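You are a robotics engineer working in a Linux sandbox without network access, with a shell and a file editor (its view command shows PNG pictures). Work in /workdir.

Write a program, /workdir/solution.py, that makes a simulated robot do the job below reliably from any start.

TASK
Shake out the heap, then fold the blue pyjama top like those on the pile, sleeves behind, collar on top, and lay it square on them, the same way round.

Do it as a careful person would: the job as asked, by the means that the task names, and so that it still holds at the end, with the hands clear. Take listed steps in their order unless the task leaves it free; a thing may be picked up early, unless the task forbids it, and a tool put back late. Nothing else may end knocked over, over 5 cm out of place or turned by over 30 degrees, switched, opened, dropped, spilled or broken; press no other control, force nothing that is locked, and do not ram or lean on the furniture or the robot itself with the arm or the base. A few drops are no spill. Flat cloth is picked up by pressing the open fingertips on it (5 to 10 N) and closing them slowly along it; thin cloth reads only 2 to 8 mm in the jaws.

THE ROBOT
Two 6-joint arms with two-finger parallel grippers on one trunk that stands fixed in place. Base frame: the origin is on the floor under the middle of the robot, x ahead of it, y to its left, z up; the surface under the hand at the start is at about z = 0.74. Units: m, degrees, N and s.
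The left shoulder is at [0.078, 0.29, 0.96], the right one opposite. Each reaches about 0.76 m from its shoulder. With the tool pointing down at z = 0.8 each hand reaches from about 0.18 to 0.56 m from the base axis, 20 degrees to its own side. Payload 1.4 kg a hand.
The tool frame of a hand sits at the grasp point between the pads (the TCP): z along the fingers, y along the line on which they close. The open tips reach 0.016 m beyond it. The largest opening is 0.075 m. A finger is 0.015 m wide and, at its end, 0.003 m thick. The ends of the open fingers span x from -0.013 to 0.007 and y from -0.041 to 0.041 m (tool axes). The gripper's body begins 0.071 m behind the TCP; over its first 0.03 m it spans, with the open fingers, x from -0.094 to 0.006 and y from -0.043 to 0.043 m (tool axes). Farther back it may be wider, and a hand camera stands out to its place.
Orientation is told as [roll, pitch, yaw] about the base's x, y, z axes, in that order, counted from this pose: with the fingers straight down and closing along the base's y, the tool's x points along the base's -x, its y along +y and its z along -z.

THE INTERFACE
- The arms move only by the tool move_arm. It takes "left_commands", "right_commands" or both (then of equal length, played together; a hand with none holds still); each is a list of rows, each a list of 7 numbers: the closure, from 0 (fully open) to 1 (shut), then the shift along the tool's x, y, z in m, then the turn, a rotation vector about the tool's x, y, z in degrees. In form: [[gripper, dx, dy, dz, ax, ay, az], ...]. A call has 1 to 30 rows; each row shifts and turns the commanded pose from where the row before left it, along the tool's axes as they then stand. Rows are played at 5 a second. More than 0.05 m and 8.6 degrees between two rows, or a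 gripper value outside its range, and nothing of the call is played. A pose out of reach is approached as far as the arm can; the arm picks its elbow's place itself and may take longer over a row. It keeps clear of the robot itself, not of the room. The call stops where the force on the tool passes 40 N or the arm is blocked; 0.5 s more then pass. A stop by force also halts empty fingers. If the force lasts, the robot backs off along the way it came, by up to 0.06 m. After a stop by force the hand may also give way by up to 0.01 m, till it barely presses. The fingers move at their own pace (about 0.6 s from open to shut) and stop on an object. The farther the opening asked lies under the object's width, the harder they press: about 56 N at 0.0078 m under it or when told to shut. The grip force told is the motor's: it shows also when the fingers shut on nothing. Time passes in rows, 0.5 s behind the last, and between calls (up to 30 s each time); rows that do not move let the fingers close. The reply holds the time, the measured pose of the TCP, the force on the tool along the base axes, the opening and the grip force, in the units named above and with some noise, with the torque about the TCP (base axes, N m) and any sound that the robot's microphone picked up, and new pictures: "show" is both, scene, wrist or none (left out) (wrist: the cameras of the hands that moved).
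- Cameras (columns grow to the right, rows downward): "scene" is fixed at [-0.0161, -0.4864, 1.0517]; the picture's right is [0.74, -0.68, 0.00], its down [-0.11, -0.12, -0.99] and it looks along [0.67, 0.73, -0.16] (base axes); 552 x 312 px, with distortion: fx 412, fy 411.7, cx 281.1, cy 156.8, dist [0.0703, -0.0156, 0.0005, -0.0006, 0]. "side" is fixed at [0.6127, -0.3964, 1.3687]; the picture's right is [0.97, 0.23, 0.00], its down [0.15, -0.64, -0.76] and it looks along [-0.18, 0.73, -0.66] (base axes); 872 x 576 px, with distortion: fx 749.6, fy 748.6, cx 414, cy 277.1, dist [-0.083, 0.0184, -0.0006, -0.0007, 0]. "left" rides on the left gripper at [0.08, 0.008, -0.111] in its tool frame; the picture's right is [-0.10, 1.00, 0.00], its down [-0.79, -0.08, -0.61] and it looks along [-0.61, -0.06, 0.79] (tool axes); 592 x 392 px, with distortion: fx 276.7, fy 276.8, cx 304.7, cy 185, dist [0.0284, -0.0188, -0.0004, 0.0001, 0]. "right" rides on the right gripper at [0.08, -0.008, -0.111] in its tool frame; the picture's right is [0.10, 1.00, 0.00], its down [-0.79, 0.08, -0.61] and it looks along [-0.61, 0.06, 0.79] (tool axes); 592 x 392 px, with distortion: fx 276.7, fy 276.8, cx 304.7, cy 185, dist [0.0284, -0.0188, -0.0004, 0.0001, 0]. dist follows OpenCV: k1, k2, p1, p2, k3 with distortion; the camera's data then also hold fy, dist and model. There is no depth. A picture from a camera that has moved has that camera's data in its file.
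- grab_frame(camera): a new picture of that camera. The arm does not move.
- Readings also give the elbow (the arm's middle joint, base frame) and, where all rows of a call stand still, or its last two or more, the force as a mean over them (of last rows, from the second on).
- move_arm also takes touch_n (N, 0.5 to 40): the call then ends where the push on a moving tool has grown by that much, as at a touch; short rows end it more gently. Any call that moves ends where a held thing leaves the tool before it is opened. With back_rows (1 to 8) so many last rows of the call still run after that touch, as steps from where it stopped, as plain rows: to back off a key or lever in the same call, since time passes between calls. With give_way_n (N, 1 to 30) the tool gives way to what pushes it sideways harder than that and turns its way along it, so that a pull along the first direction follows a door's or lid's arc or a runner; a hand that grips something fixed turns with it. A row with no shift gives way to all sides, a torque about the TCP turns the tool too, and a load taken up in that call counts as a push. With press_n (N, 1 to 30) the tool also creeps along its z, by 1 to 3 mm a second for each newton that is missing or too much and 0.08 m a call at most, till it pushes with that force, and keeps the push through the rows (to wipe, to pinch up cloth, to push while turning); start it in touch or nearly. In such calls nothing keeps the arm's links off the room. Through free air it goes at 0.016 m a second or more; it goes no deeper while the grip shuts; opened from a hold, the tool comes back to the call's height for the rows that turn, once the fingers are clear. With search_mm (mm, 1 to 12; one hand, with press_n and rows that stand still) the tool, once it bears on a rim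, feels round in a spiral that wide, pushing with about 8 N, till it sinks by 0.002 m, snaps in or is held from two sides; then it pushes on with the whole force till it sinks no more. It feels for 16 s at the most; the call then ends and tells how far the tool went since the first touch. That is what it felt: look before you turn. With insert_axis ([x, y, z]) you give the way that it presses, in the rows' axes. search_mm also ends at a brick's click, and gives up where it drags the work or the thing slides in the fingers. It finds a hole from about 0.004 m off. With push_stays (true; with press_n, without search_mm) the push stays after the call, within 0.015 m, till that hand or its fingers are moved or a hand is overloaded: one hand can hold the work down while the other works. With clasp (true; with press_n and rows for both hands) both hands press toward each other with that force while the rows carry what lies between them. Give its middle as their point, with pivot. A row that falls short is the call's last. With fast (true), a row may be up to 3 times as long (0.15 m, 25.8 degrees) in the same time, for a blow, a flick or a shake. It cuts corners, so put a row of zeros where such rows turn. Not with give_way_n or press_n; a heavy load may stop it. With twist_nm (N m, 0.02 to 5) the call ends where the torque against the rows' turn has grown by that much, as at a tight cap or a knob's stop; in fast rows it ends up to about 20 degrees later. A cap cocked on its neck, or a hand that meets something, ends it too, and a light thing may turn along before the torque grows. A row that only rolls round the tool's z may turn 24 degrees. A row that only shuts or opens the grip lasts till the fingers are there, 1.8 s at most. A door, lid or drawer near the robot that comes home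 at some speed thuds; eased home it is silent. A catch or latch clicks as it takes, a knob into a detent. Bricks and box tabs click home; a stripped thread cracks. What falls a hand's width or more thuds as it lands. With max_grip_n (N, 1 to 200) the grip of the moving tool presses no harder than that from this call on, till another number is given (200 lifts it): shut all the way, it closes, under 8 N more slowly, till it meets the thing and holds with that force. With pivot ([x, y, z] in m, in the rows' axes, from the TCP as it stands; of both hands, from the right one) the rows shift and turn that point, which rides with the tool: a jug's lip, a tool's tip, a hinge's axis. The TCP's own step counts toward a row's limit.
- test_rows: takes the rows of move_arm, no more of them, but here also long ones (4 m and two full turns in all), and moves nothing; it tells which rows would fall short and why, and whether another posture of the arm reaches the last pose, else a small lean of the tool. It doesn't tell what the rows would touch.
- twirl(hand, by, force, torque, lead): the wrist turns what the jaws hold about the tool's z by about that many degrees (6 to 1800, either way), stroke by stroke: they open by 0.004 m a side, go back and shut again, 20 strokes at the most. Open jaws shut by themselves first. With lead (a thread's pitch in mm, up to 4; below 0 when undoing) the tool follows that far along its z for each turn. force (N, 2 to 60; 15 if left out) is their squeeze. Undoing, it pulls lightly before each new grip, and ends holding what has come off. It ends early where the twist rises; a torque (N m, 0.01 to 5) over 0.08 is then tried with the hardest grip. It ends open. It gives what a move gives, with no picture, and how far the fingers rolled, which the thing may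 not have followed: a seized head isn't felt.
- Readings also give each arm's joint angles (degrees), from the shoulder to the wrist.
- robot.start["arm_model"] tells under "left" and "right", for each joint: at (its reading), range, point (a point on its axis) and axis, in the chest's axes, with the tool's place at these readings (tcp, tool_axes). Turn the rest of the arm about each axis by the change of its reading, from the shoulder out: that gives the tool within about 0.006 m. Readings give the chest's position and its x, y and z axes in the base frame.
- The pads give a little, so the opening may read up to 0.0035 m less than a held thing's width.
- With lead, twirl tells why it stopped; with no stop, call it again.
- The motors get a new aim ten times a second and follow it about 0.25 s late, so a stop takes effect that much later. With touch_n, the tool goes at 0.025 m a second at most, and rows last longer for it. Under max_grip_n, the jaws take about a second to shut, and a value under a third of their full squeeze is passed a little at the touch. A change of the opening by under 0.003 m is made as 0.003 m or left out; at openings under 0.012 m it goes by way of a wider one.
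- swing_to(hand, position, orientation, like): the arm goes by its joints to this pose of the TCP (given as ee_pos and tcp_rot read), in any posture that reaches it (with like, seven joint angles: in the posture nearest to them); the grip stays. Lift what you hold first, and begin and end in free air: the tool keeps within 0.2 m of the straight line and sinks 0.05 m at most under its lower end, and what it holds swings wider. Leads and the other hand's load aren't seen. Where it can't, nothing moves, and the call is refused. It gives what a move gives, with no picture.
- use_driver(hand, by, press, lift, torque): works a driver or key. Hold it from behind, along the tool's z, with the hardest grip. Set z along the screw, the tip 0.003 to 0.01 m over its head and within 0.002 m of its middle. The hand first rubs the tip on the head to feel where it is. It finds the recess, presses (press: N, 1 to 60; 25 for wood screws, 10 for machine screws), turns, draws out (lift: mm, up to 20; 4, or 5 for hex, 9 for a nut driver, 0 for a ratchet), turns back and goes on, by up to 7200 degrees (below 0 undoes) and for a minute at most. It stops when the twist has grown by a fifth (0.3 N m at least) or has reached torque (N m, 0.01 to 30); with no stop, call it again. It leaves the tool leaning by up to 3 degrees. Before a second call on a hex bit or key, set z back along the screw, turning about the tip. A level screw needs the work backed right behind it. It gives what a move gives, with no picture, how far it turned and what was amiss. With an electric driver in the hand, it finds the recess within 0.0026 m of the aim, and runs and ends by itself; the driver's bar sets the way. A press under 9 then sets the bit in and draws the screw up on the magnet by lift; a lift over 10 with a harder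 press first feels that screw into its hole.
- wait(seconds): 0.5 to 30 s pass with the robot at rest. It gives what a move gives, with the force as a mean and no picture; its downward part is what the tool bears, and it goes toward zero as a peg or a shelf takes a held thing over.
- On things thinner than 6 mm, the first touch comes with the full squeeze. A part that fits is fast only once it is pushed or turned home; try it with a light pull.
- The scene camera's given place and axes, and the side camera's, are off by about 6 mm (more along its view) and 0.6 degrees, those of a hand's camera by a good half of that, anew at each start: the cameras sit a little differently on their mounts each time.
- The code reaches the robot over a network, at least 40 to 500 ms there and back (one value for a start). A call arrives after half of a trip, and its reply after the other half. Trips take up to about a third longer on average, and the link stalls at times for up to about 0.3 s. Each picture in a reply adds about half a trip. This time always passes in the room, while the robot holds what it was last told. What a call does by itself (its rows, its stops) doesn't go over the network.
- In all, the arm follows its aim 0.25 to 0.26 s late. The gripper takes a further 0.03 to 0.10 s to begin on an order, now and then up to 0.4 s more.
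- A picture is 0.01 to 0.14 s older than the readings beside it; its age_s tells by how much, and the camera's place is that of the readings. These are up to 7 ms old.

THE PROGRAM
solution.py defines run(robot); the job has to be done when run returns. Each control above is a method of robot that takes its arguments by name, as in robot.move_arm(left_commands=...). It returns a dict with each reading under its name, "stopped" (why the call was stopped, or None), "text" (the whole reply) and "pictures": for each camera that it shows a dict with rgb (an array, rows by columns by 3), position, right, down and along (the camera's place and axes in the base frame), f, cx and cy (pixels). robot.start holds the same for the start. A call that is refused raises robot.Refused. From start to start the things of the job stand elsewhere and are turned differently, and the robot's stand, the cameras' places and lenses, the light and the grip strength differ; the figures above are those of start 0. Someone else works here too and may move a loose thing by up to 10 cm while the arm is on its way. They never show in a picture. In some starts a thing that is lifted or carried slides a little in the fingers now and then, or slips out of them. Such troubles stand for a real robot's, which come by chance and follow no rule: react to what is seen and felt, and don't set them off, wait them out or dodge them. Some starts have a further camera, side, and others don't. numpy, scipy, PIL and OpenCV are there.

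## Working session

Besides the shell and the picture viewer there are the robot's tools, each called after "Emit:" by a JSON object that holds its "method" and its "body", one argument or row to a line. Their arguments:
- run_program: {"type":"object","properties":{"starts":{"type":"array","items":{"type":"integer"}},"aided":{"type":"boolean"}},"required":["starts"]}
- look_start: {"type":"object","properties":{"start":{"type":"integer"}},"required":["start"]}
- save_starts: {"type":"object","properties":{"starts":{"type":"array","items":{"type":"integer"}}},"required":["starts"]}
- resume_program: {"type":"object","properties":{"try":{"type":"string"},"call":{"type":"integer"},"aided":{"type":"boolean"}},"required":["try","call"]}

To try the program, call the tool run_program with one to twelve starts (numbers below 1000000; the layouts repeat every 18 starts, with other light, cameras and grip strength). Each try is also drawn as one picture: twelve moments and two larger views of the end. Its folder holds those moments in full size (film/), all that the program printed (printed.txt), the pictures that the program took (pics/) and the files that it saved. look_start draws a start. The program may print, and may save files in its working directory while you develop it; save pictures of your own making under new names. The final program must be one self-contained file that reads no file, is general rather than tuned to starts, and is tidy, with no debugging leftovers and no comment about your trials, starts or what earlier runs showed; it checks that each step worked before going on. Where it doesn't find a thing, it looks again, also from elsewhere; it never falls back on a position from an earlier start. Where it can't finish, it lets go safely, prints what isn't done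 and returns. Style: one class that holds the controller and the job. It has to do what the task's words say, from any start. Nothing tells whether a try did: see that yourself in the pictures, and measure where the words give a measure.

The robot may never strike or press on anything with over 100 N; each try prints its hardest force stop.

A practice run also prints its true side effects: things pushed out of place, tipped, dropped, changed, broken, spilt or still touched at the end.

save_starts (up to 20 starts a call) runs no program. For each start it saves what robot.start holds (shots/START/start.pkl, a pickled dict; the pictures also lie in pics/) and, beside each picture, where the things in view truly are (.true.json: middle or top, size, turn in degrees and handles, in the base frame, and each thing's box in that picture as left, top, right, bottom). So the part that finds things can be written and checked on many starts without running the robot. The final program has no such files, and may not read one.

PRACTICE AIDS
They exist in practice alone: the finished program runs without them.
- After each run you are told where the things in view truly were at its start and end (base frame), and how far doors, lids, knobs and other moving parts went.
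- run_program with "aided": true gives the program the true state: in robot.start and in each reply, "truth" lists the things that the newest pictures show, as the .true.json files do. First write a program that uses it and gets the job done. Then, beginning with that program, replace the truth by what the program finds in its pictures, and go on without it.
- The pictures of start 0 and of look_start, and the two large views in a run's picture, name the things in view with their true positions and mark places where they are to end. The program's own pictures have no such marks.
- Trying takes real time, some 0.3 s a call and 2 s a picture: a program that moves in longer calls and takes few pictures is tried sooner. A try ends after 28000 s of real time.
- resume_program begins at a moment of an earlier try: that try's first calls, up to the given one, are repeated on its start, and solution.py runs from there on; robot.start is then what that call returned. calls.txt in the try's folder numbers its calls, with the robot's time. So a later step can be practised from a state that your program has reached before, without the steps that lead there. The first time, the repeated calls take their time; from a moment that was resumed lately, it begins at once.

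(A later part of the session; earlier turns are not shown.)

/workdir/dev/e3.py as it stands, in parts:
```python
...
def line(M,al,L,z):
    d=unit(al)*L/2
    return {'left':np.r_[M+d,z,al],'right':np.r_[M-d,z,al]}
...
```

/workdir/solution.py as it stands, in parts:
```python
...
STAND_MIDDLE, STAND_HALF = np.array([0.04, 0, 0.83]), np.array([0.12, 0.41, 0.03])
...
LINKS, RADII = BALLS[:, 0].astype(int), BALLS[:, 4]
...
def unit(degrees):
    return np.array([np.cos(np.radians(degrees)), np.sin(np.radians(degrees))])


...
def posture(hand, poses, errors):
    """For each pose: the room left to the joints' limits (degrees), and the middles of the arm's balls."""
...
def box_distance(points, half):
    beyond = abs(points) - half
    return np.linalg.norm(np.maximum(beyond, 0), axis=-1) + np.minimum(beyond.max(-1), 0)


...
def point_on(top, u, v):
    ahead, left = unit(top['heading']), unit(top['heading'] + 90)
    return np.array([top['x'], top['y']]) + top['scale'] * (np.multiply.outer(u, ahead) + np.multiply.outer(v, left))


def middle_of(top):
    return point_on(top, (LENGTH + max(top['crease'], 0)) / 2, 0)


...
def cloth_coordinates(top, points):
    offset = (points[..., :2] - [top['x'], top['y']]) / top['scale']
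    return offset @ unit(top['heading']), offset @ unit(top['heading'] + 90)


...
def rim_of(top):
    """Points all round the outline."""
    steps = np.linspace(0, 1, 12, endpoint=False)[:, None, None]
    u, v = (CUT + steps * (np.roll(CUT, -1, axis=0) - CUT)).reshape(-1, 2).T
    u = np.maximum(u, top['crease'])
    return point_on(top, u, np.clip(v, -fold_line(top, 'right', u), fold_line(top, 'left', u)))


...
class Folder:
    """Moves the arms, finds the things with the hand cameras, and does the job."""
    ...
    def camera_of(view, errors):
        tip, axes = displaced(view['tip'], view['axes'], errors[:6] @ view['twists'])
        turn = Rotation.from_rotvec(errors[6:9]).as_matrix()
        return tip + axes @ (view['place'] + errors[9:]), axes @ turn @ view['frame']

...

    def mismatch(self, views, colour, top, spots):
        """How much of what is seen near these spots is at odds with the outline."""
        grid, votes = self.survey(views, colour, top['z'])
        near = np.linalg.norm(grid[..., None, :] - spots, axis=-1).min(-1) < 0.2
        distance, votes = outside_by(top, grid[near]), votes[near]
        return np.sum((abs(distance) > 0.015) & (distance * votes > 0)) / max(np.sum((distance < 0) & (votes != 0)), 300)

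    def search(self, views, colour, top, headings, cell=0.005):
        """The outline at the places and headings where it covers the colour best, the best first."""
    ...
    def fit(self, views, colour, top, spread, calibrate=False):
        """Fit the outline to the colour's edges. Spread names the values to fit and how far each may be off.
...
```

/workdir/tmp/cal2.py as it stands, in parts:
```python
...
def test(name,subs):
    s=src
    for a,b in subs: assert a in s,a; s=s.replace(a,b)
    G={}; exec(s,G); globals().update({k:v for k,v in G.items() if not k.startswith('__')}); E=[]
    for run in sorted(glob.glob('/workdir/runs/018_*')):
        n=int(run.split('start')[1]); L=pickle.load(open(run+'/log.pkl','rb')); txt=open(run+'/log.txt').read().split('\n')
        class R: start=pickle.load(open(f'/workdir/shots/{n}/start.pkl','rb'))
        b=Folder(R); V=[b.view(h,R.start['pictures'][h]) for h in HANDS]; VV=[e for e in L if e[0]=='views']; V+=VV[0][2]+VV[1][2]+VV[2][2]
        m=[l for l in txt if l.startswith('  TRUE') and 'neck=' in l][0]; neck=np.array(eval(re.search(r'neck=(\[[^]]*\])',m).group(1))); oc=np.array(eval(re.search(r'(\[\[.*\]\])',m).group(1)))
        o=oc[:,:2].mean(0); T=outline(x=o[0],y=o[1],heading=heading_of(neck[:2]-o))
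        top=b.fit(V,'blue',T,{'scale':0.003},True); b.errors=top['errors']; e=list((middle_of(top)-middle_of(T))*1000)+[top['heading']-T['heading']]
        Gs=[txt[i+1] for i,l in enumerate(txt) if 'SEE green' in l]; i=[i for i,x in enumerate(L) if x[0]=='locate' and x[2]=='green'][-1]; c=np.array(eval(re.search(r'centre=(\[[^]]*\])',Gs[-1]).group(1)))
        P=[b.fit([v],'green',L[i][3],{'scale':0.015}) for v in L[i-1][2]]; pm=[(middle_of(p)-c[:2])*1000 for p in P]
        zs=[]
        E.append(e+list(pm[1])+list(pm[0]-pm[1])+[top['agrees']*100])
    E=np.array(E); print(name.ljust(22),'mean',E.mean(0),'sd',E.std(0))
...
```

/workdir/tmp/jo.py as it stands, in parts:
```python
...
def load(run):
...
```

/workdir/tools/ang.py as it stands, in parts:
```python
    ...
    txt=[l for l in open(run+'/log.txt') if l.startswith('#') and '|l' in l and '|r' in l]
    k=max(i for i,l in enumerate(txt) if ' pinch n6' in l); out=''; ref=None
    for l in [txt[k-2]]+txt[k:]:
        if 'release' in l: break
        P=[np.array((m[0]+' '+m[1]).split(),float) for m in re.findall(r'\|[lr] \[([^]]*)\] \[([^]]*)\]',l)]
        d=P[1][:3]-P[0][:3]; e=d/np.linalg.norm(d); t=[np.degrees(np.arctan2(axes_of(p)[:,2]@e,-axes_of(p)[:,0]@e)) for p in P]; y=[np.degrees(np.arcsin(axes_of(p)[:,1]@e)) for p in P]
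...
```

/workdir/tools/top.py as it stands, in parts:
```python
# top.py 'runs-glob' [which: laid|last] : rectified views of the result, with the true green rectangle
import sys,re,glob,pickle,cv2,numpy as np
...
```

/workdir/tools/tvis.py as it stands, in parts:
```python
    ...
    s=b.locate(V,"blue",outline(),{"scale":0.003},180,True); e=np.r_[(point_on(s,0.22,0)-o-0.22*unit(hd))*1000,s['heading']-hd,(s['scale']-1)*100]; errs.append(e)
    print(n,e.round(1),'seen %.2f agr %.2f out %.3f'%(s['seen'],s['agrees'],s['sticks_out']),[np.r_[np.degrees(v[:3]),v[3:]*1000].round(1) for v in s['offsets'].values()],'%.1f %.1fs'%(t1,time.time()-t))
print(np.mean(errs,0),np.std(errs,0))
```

View /workdir/tmp/a.png

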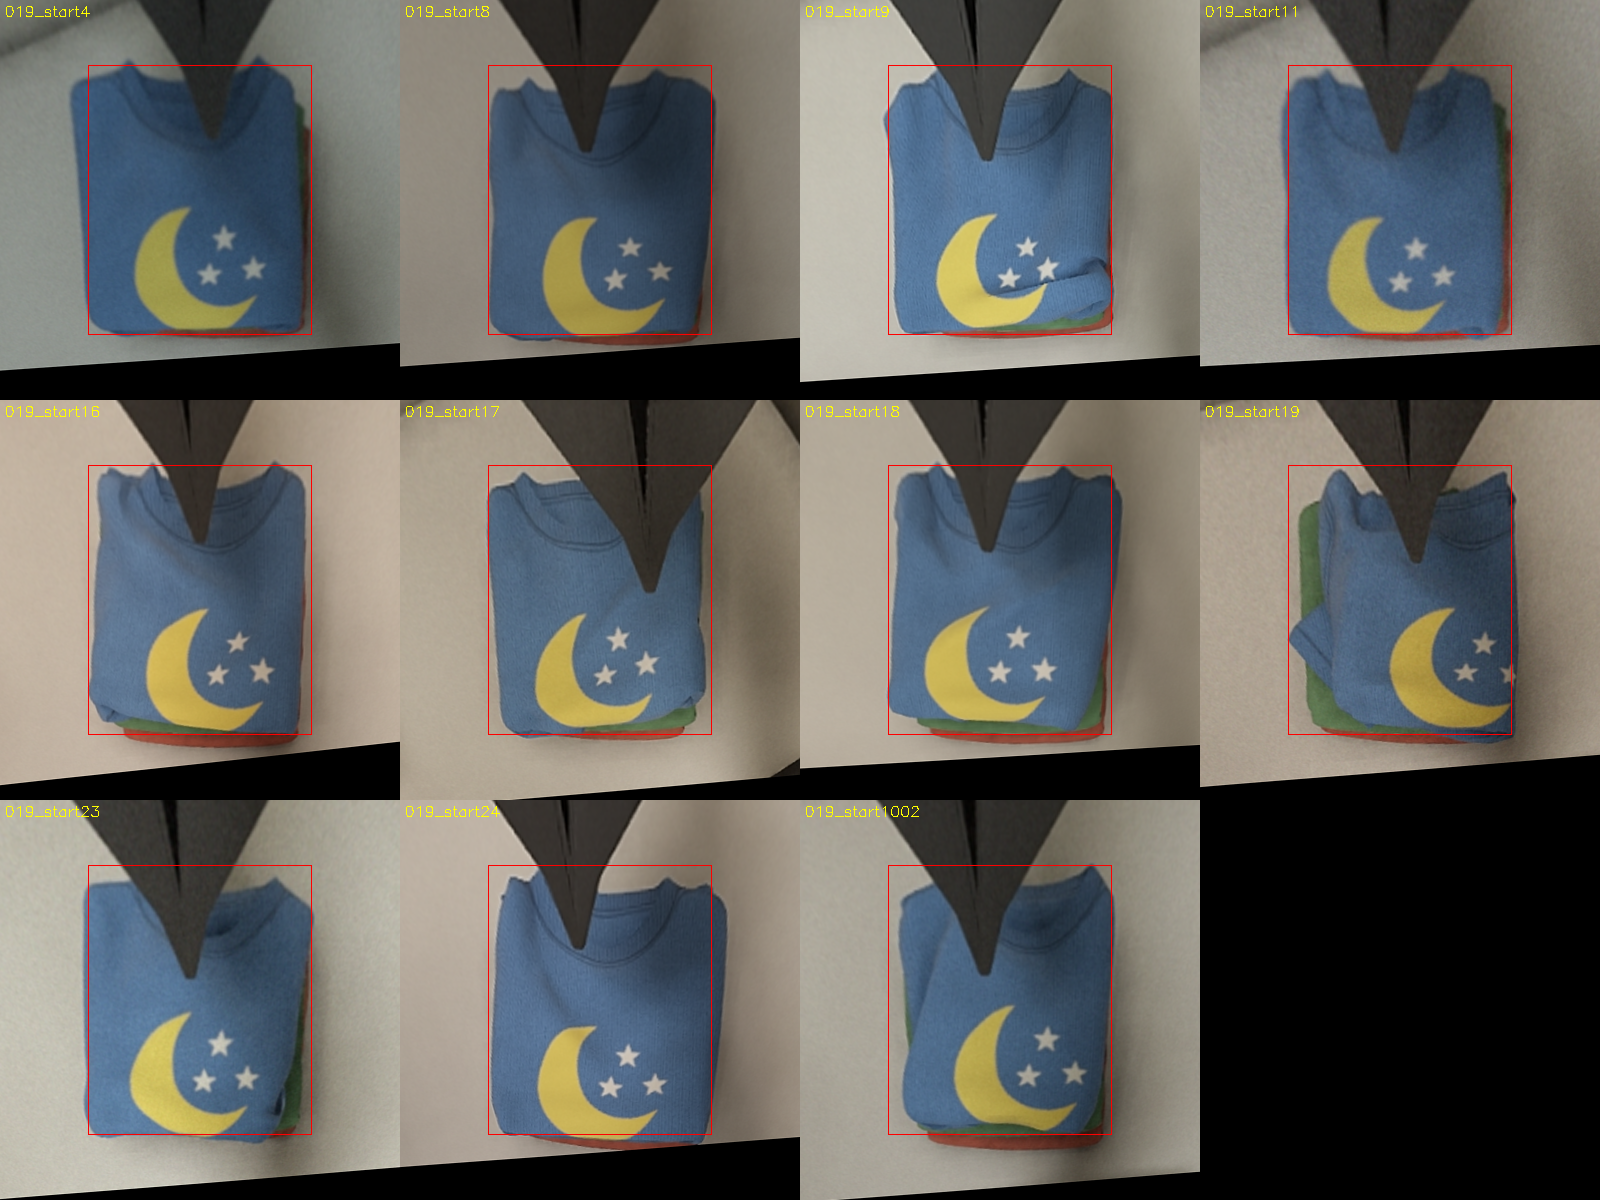

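```bash
cd /workdir && cat > tools/cross.py <<'EOF'
# cross.py 'runs-glob' : rectified views of the cross-folded top with fit and second pinch
import sys,re,glob,pickle,cv2,numpy as np
sys.path.insert(0,'/workdir'); import solution as S
from solution import *
ims=[]; W,H=560,320; c=0.001
for run in [r for g in sys.argv[1].split(',') for r in sorted(glob.glob('/workdir/runs/'+g),key=lambda r:int(r.split('start')[1]))]:
    L=pickle.load(open(run+'/log.pkl','rb')); txt=open(run+'/log.txt').read().split('\n')
    idx=[i for i,e in enumerate(L) if e[0]=='locate' and e[2]=='blue' and 0.744<e[3]['z']<0.77]
    if not idx: continue
    i=idx[-1]; e=[x for x in L[:i] if x[0]=='views'][-1]; P=L[i][3]; m,h=middle_of(P),P['heading']
    a,l=np.meshgrid((H/2-np.arange(H))*c,(W/2-np.arange(W))*c,indexing='ij'); g=m+a[...,None]*unit(h)+l[...,None]*unit(h+90)
    v=e[2][0]; pl,fr=Folder.camera_of(v,e[3][v['hand']]); loc=(np.dstack([g,np.full((H,W),0.746)])-pl)@fr
    px=cv2.projectPoints(loc.reshape(-1,3),np.zeros(3),np.zeros(3),*v['lens'])[0].reshape(H,W,2).astype(np.float32)
    im=cv2.remap(v['rgb'][:,:,::-1].copy(),px,None,cv2.INTER_CUBIC); pix=lambda p:(int(W/2-(p-m)@unit(h+90)/c),int(H/2-(p-m)@unit(h)/c))
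    for p in rim_of(P): cv2.circle(im,pix(p),1,(0,0,255),-1)
    for vv in (0.089,-0.089): cv2.line(im,pix(point_on(P,0.2,vv)),pix(point_on(P,0.46,vv)),(0,255,0),1)
    pin=[l for l in txt if re.search(r' pinch n6',l)][-1]; out=''
    for hh in 'lr':
        p=np.array(re.search(r'\|'+hh+r' \[([^]]*)\]',pin).group(1).split(),float); cv2.circle(im,pix(p[:2]),4,(0,255,255),-1); out+=' %s u%.3f v%.3f'%(hh,*cloth_coordinates(P,p))
    print(run.split('/')[-1],out,'crease %.3f hem %.3f'%(P['crease'],P['hem']),'seen %.2f agr %.2f'%(P['seen'],P['agrees']),'head %.1f'%h,[l.split()[-1] for l in txt if 'mismatch' in l],re.findall(r'w([0-9.]+)',txt[txt.index(pin)+1]))
    cv2.putText(im,run.split('/')[-1],(4,16),0,0.5,(0,255,255),1); ims.append(im)
ims+=[0*ims[0]]*(-len(ims)%3); cv2.imwrite('/workdir/tmp/a.png',np.vstack([np.hstack(ims[i:i+3]) for i in range(0,len(ims),3)]))
EOF
python3 tools/cross.py '019_*'; for r in runs/019_*; do echo -n "$r "; grep -h "SEE blue.*z=0.794" $r/log.txt | head -1 | cut -c35-170; done; grep slide_pi runs/019_start1002/log.txt | cut -c1-120
python3 - <<'EOF'
import sys; sys.path.insert(0,'/workdir')
from solution import *
np.set_printoptions(precision=3,suppress=True,linewidth=200)
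for p in [(0.293,-0.275,0.835,-19,34,-50),(0.285,-0.294,0.86,-16,36,-55),(0.302,-0.268,0.837,-5,28,-52),(0.261,-0.276,0.843,-2,27,-53),(0.28,-0.247,0.824,-5,24,-43),(0.272,-0.259,0.83,-2,24,-49)]:
    s,B=posture('left',np.array(p,float),np.zeros(6)); d=box_distance(B-STAND_MIDDLE,STAND_HALF)-RADII; o=np.argsort(d)[:4]
    print([(int(i),round(d[i],3),B[i]) for i in o])
EOF
```

```text
019_start4  l u0.238 v0.093 r u0.392 v0.083 crease 0.214 hem 0.427 seen 0.92 agr 0.89 head -80.5 ['0.005', '0.001'] ['5.9', '6.8']
019_start8  l u0.237 v0.094 r u0.391 v0.085 crease 0.218 hem 0.432 seen 0.88 agr 0.91 head -78.8 ['0.000', '0.000'] ['6.2', '6.2']
019_start9  l u0.238 v0.088 r u0.391 v0.088 crease 0.216 hem 0.431 seen 0.75 agr 0.90 head -78.6 ['0.007', '0.007'] ['6.3', '6.3']
019_start11  l u0.240 v0.089 r u0.390 v0.088 crease 0.216 hem 0.426 seen 0.82 agr 0.90 head -78.4 ['0.007', '0.000'] ['7.0', '8.4']
019_start16  l u0.242 v0.091 r u0.391 v0.086 crease 0.223 hem 0.440 seen 0.86 agr 0.94 head -78.4 ['0.000', '0.023'] ['4.6', '4.9']
019_start17  l u0.239 v0.090 r u0.391 v0.091 crease 0.221 hem 0.434 seen 0.92 agr 0.87 head -79.1 ['0.000', '0.088'] ['6.3', '5.2']
019_start18  l u0.238 v0.092 r u0.389 v0.084 crease 0.223 hem 0.442 seen 0.75 agr 0.80 head -75.7 ['0.002', '0.004'] ['3.8', '5.4']
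019_start19  l u0.238 v0.091 r u0.392 v0.087 crease 0.220 hem 0.427 seen 0.85 agr 0.85 head -77.4 ['0.001', '0.022'] ['4.4', '4.8']
019_start21  l u0.240 v0.095 r u0.393 v0.083 crease 0.214 hem 0.422 seen 0.81 agr 0.88 head -79.0 ['0.000', '0.011'] ['6.1', '6.4']
019_start23  l u0.240 v0.088 r u0.393 v0.088 crease 0.217 hem 0.428 seen 0.88 agr 0.86 head -79.1 ['0.001', '0.009'] ['10.9', '12.1']
019_start24  l u0.237 v0.088 r u0.391 v0.088 crease 0.218 hem 0.434 seen 0.85 agr 0.91 head -78.5 ['0.000', '0.000'] ['4.6', '6.1']
019_start1002  l u0.239 v0.091 r u0.392 v0.090 crease 0.225 hem 0.434 seen 0.85 agr 0.87 head -77.1 ['0.001', '0.002'] ['6.1', '4.8']
runs/019_start1002 4 heading=-8.685 crease=0.234 left=0.091 right=0.085 seen=0.755 agrees=0.804 sticks_out=0.013 mid [ 0.362 -0.314]
runs/019_start11 4 heading=-20.809 crease=0.229 left=0.090 right=0.090 seen=0.926 agrees=0.744 sticks_out=0.018 mid [ 0.509 -0.252]
runs/019_start16 4 heading=-11.813 crease=0.229 left=0.091 right=0.082 seen=0.917 agrees=0.809 sticks_out=0.014 mid [ 0.363 -0.315]
runs/019_start17 4 heading=-29.624 crease=0.228 left=0.085 right=0.088 seen=0.711 agrees=0.648 sticks_out=0.045 mid [ 0.389 -0.328]
runs/019_start18 4 heading=-13.884 crease=0.229 left=0.091 right=0.095 seen=0.882 agrees=0.802 sticks_out=0.004 mid [ 0.457 -0.27 ]
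runs/019_start19 4 heading=-22.407 crease=0.236 left=0.086 right=0.084 seen=0.770 agrees=0.661 sticks_out=0.035 mid [ 0.368 -0.335]
runs/019_start21 runs/019_start23 4 heading=-6.020 crease=0.224 left=0.088 right=0.092 seen=0.755 agrees=0.701 sticks_out=0.015 mid [ 0.403 -0.283]
runs/019_start24 4 heading=-4.247 crease=0.227 left=0.094 right=0.096 seen=0.892 agrees=0.792 sticks_out=0.013 mid [ 0.356 -0.293]
runs/019_start4 4 heading=-21.379 crease=0.221 left=0.091 right=0.094 seen=0.912 agrees=0.802 sticks_out=0.011 mid [ 0.477 -0.281]
runs/019_start8 4 heading=-3.042 crease=0.227 left=0.096 right=0.092 seen=0.931 agrees=0.867 sticks_out=0.008 mid [ 0.371 -0.287]
runs/019_start9 4 heading=-14.996 crease=0.237 left=0.094 right=0.092 seen=0.902 agrees=0.738 sticks_out=0.038 mid [ 0.463 -0.278]
#19 84s slide_pi n8 |r [ 0.291 -0.622  0.865] [-16.  27. -11.] e[-10.   6.  -5.] F2 w0.0
#20 86s slide_pi n6 |r [ 0.295 -0.625  0.759] [-15.  43.  -8.] e[-7.  2. -6.] F3 w0.0
#21 92s slide_pi n26 |r [ 0.351 -0.406  0.755] [-11.   2.  -7.] e[ 5. -8.  2.] F2 w0.0
#22 94s slide_pi n6 |r [ 0.35  -0.429  0.878] [-13.   2.  -6.] e[ 9. -4. -2.] F-0 w0.0
#41 153s slide_pi n11 |r [ 0.395 -0.169  0.868] [56. -8. 15.] e[ 9. -2. -2.] F-1 w0.0
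#42 155s slide_pi n6 |r [ 0.39  -0.169  0.766] [ 63. -10.  16.] e[ 4. -2.  1.] F1 w0.0
#43 160s slide_pi n23 |r [ 0.362 -0.345  0.746] [64. -1.  3.] e[0. 0. 0.] F5 w0.0 STOP stopped in row 23 (right hand): t
#44 162s slide_pi n7 |r [ 0.374 -0.299  0.874] [ 66. -10.   1.] e[ 4.  2. -6.] F-1 w0.0
#47 171s slide_pi n10 |r [ 0.343 -0.302  0.869] [ 49. -11.  -0.] e[-3.  1. -1.] F0 w0.0
#48 173s slide_pi n6 |r [ 0.346 -0.304  0.765] [ 54. -10.   1.] e[-0. -0.  0.] F1 w0.0
#49 176s slide_pi n10 |r [ 0.315 -0.402  0.75 ] [ 55. -10.   1.] e[-3.  3. -3.] F-2 w0.0
#50 178s slide_pi n6 |r [ 0.338 -0.361  0.875] [ 57. -10.  -1.] e[ 5.  2. -5.] F-2 w0.0
[(13, np.float64(0.015), array([ 0.179, -0.187,  0.873])), (14, np.float64(0.062), array([ 0.212, -0.172,  0.894])), (17, np.float64(0.097), array([ 0.258, -0.218,  0.914])), (18, np.float64(0.097), array([ 0.272, -0.178,  0.863]))]
[(13, np.float64(0.024), array([ 0.164, -0.213,  0.891])), (14, np.float64(0.062), array([ 0.196, -0.193,  0.911])), (18, np.float64(0.083), array([ 0.256, -0.197,  0.88 ])), (12, np.float64(0.093), array([ 0.27 , -0.253,  0.885]))]
[(13, np.float64(0.021), array([ 0.178, -0.199,  0.882])), (14, np.float64(0.064), array([ 0.209, -0.178,  0.9  ])), (18, np.float64(0.093), array([ 0.268, -0.175,  0.865])), (17, np.float64(0.104), array([ 0.264, -0.215,  0.917]))]
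[(13, np.float64(0.021), array([ 0.135, -0.211,  0.889])), (14, np.float64(0.046), array([ 0.166, -0.189,  0.906])), (18, np.float64(0.049), array([ 0.223, -0.184,  0.87 ])), (12, np.float64(0.065), array([ 0.244, -0.238,  0.871]))]
[(13, np.float64(0.016), array([ 0.161, -0.18 ,  0.884])), (14, np.float64(0.056), array([ 0.194, -0.164,  0.904])), (18, np.float64(0.077), array([ 0.251, -0.158,  0.868])), (12, np.float64(0.087), array([ 0.267, -0.213,  0.859]))]
[(13, np.float64(0.016), array([ 0.15 , -0.192,  0.884])), (14, np.float64(0.048), array([ 0.182, -0.173,  0.902])), (18, np.float64(0.064), array([ 0.239, -0.167,  0.865])), (12, np.float64(0.078), array([ 0.257, -0.222,  0.861]))]
```

View /workdir/tmp/a.png

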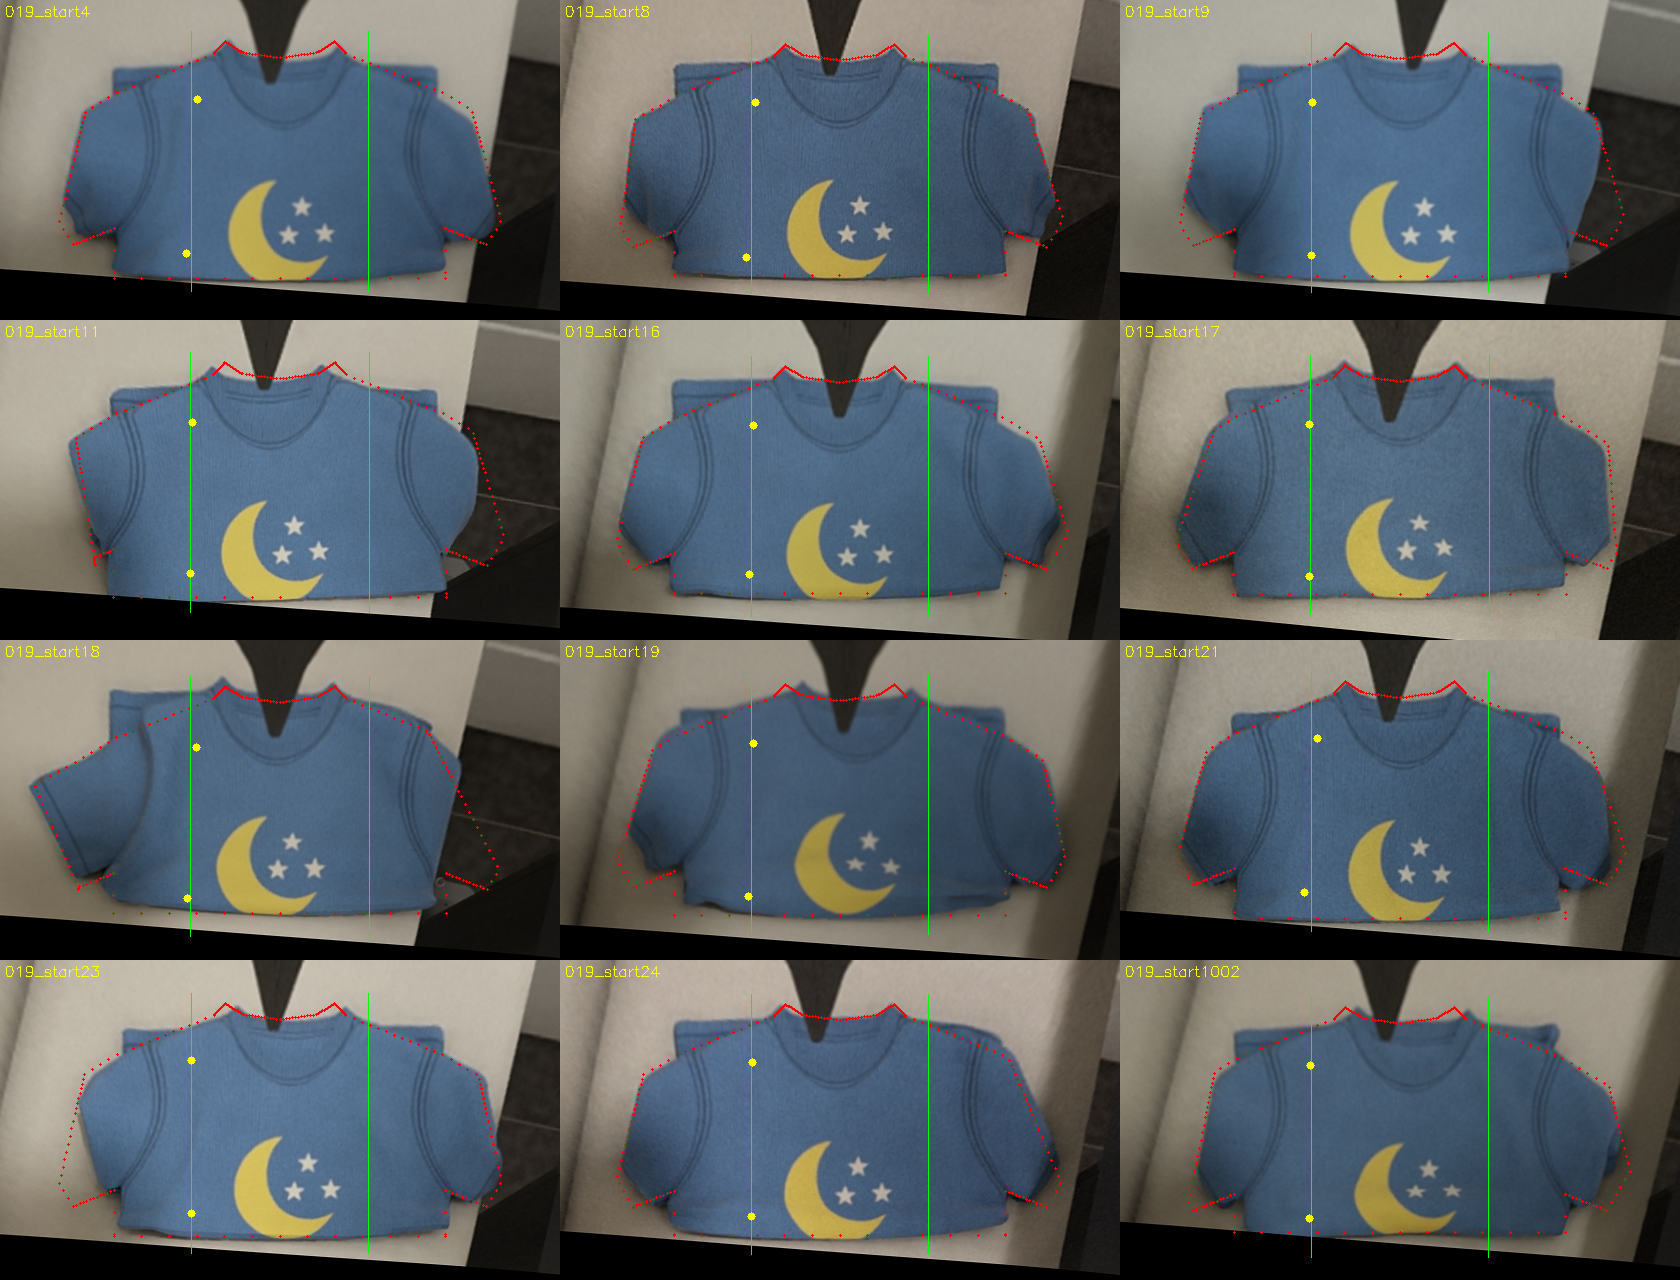

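```bash
cd /workdir && cat > tmp/cr2.py <<'EOF'
import sys,re,glob,pickle,cv2,numpy as np
sys.path.insert(0,'/workdir'); import solution as S
from solution import *
np.set_printoptions(precision=0,suppress=True,linewidth=220)
b=Folder.__new__(Folder)
spread={'scale':0.003,'crease':0.02,'hem':0.02,'left':0.02,'right':0.02,'left_slant':0.1,'right_slant':0.1}
for run in sorted(glob.glob('/workdir/runs/019_*'),key=lambda r:int(r.split('start')[1])):
    L=pickle.load(open(run+'/log.pkl','rb')); txt=open(run+'/log.txt').read().split('\n')
    i=[i for i,e in enumerate(L) if e[0]=='locate' and e[2]=='blue' and 0.744<e[3]['z']<0.77][1]; e=[x for x in L[:i] if x[0]=='views'][-1]; P=L[i][3]; b.errors=e[3]
    k=[j for j,l in enumerate(txt) if 'SEE blue' in l and 'z=0.745' in l][1]; neck=np.array(eval(re.search(r'neck=(\[[^]]*\])',txt[k+1]).group(1)))[:2]
    k=[j for j,l in enumerate(txt) if 'SEE blue' in l and 'z=0.743' in l][-1]; n0=np.array(eval(re.search(r'neck=(\[[^]]*\])',txt[k+1]).group(1)))[:2]; j0=[i for i,x in enumerate(L) if x[0]=='locate' and x[2]=='blue' and x[3]['z']<0.744][-1]; T0=L[j0][3]; bias=point_on(T0,0.434,0)-n0
    F=[b.fit([v],'blue',P,spread) for v in e[2]]
    print(run.split('start')[1].ljust(4),'bias',bias*1000,'both',(point_on(P,0.434,0)-neck)*1000,'%.1f'%P['heading'],*['| %s %.1f a%.2f'%((point_on(Q,0.434,0)-neck)*1000,Q['heading'],Q['agrees']) for Q in F], re.findall(r'mid \[[^]]*\] (.*)',txt[k])[0])
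EOF
python3 tmp/cr2.py; python3 - <<'EOF'
import cv2,glob,numpy as np
ims=[]
for s in (19,23,1002,9):
    fs=sorted(glob.glob(f'/workdir/runs/019_start{s}/v_*look_*'))
    txt=[l for l in open(f'/workdir/runs/019_start{s}/log.txt') if ' take ' in l]; n=int(txt[1].split()[0][1:])
    ims.append(np.hstack([cv2.resize(cv2.imread(f'/workdir/runs/019_start{s}/v_{k:03d}_look_{h}.jpg'),(420,278)) for k in (n-1,n) for h in ('left','right')]))
cv2.imwrite('/workdir/tmp/a.png',np.vstack(ims))
EOF
```

```text
4    bias [ 7. -1.] both [17.  1.] -80.5 | [19.  2.] -80.4 a0.93 | [16.  7.] -79.7 a0.84 [ 0.3  0.6 -0.8 -0.9  0.5 -2.4] [ 0.1 -0.3 -0.2 -0.2 -0.8 -2.8]
8    bias [12.  1.] both [16. -5.] -78.8 | [17. -5.] -78.6 a0.97 | [17.  1.] -78.9 a0.92 [ 1.5  0.7 -1.3 -0.2 -2.6 -1.6] [ 0.8  0.2 -0.5 -2.8 -1.6 -1.7]
9    bias [ 3. -6.] both [11. -3.] -78.6 | [11. -1.] -78.7 a0.91 | [13.  1.] -78.2 a0.90 [-0.5 -0.1  0.  -1.4  0.3  2. ] [-0.8 -0.3  0.7  0.3  0.1  1.6]
11   bias [-4. 17.] both [-5.  2.] -78.4 | [2. 5.] -78.0 a0.94 | [-9.  6.] -78.2 a0.86 [ 1.9  1.2 -0.2  3.7 -1.3  1.5] [ 0.9 -0.4 -0.  -0.5  1.2 -0.6]
16   bias [6. 8.] both [8. 7.] -78.4 | [9. 9.] -79.0 a0.95 | [6. 9.] -78.0 a0.92 [ 1.   0.6 -1.   2.   0.6  1.7] [ 0.8 -0.4 -0.3 -0.7 -0.2  0.8]
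17   bias [-19.  -1.] both [-8.  1.] -78.5 | [-8. -5.] -77.9 a0.90 | [-6.  5.] -78.3 a0.93 [-1.3 -0.7  0.7  2.9  3.  -0.6] [-0.9  0.9  0.4  5.7  1.1  0.1]
18   bias [ 5. 15.] both [ 9. 12.] -75.7 | [10. 18.] -76.9 a0.89 | [ 7. 12.] -77.5 a0.77 [ 1.   0.3 -0.2  0.1 -0.1  2.3] [ 0.9  0.4 -0.7 -2.4  2.   1.3]
19   bias [-2. -1.] both [15.  9.] -77.4 | [18.  7.] -77.1 a0.85 | [15. 11.] -77.2 a0.85 [-0.5 -0.5 -0.9  1.3  1.7  1.5] [-1.  -0.3 -0.6  2.5  2.   0.2]
21   bias [11. -8.] both [ 9. -6.] -79.0 | [ 9. -4.] -78.8 a0.93 | [14. -1.] -78.8 a0.84 [-1.2 -0.5 -1.2 -2.   1.4 -1.3] [-0.3  0.3 -0.3  0.3 -1.9  1.8]
23   bias [  2. -18.] both [11. -3.] -79.1 | [ 8. -2.] -78.7 a0.89 | [15.  1.] -79.0 a0.86 [-1.2 -0.2 -0.2 -2.9 -0.6 -1.1] [-2.4 -0.  -0.2  3.3  1.4 -0.2]
24   bias [16.  4.] both [17.  1.] -78.5 | [15.  1.] -78.5 a0.93 | [20. -1.] -78.4 a0.87 [ 0.7 -0.  -0.7 -1.8  0.8 -1.9] [ 0.1 -0.2 -0.8 -3.4  1.4  0.9]
1002 bias [ 10. -15.] both [23. -3.] -77.1 | [23. -1.] -76.8 a0.91 | [23.  2.] -77.0 a0.88 [-1.6 -0.4 -1.  -3.1  1.8  0.2] [-1.6 -0.5 -0.9  1.9  0.7 -1.5]
```

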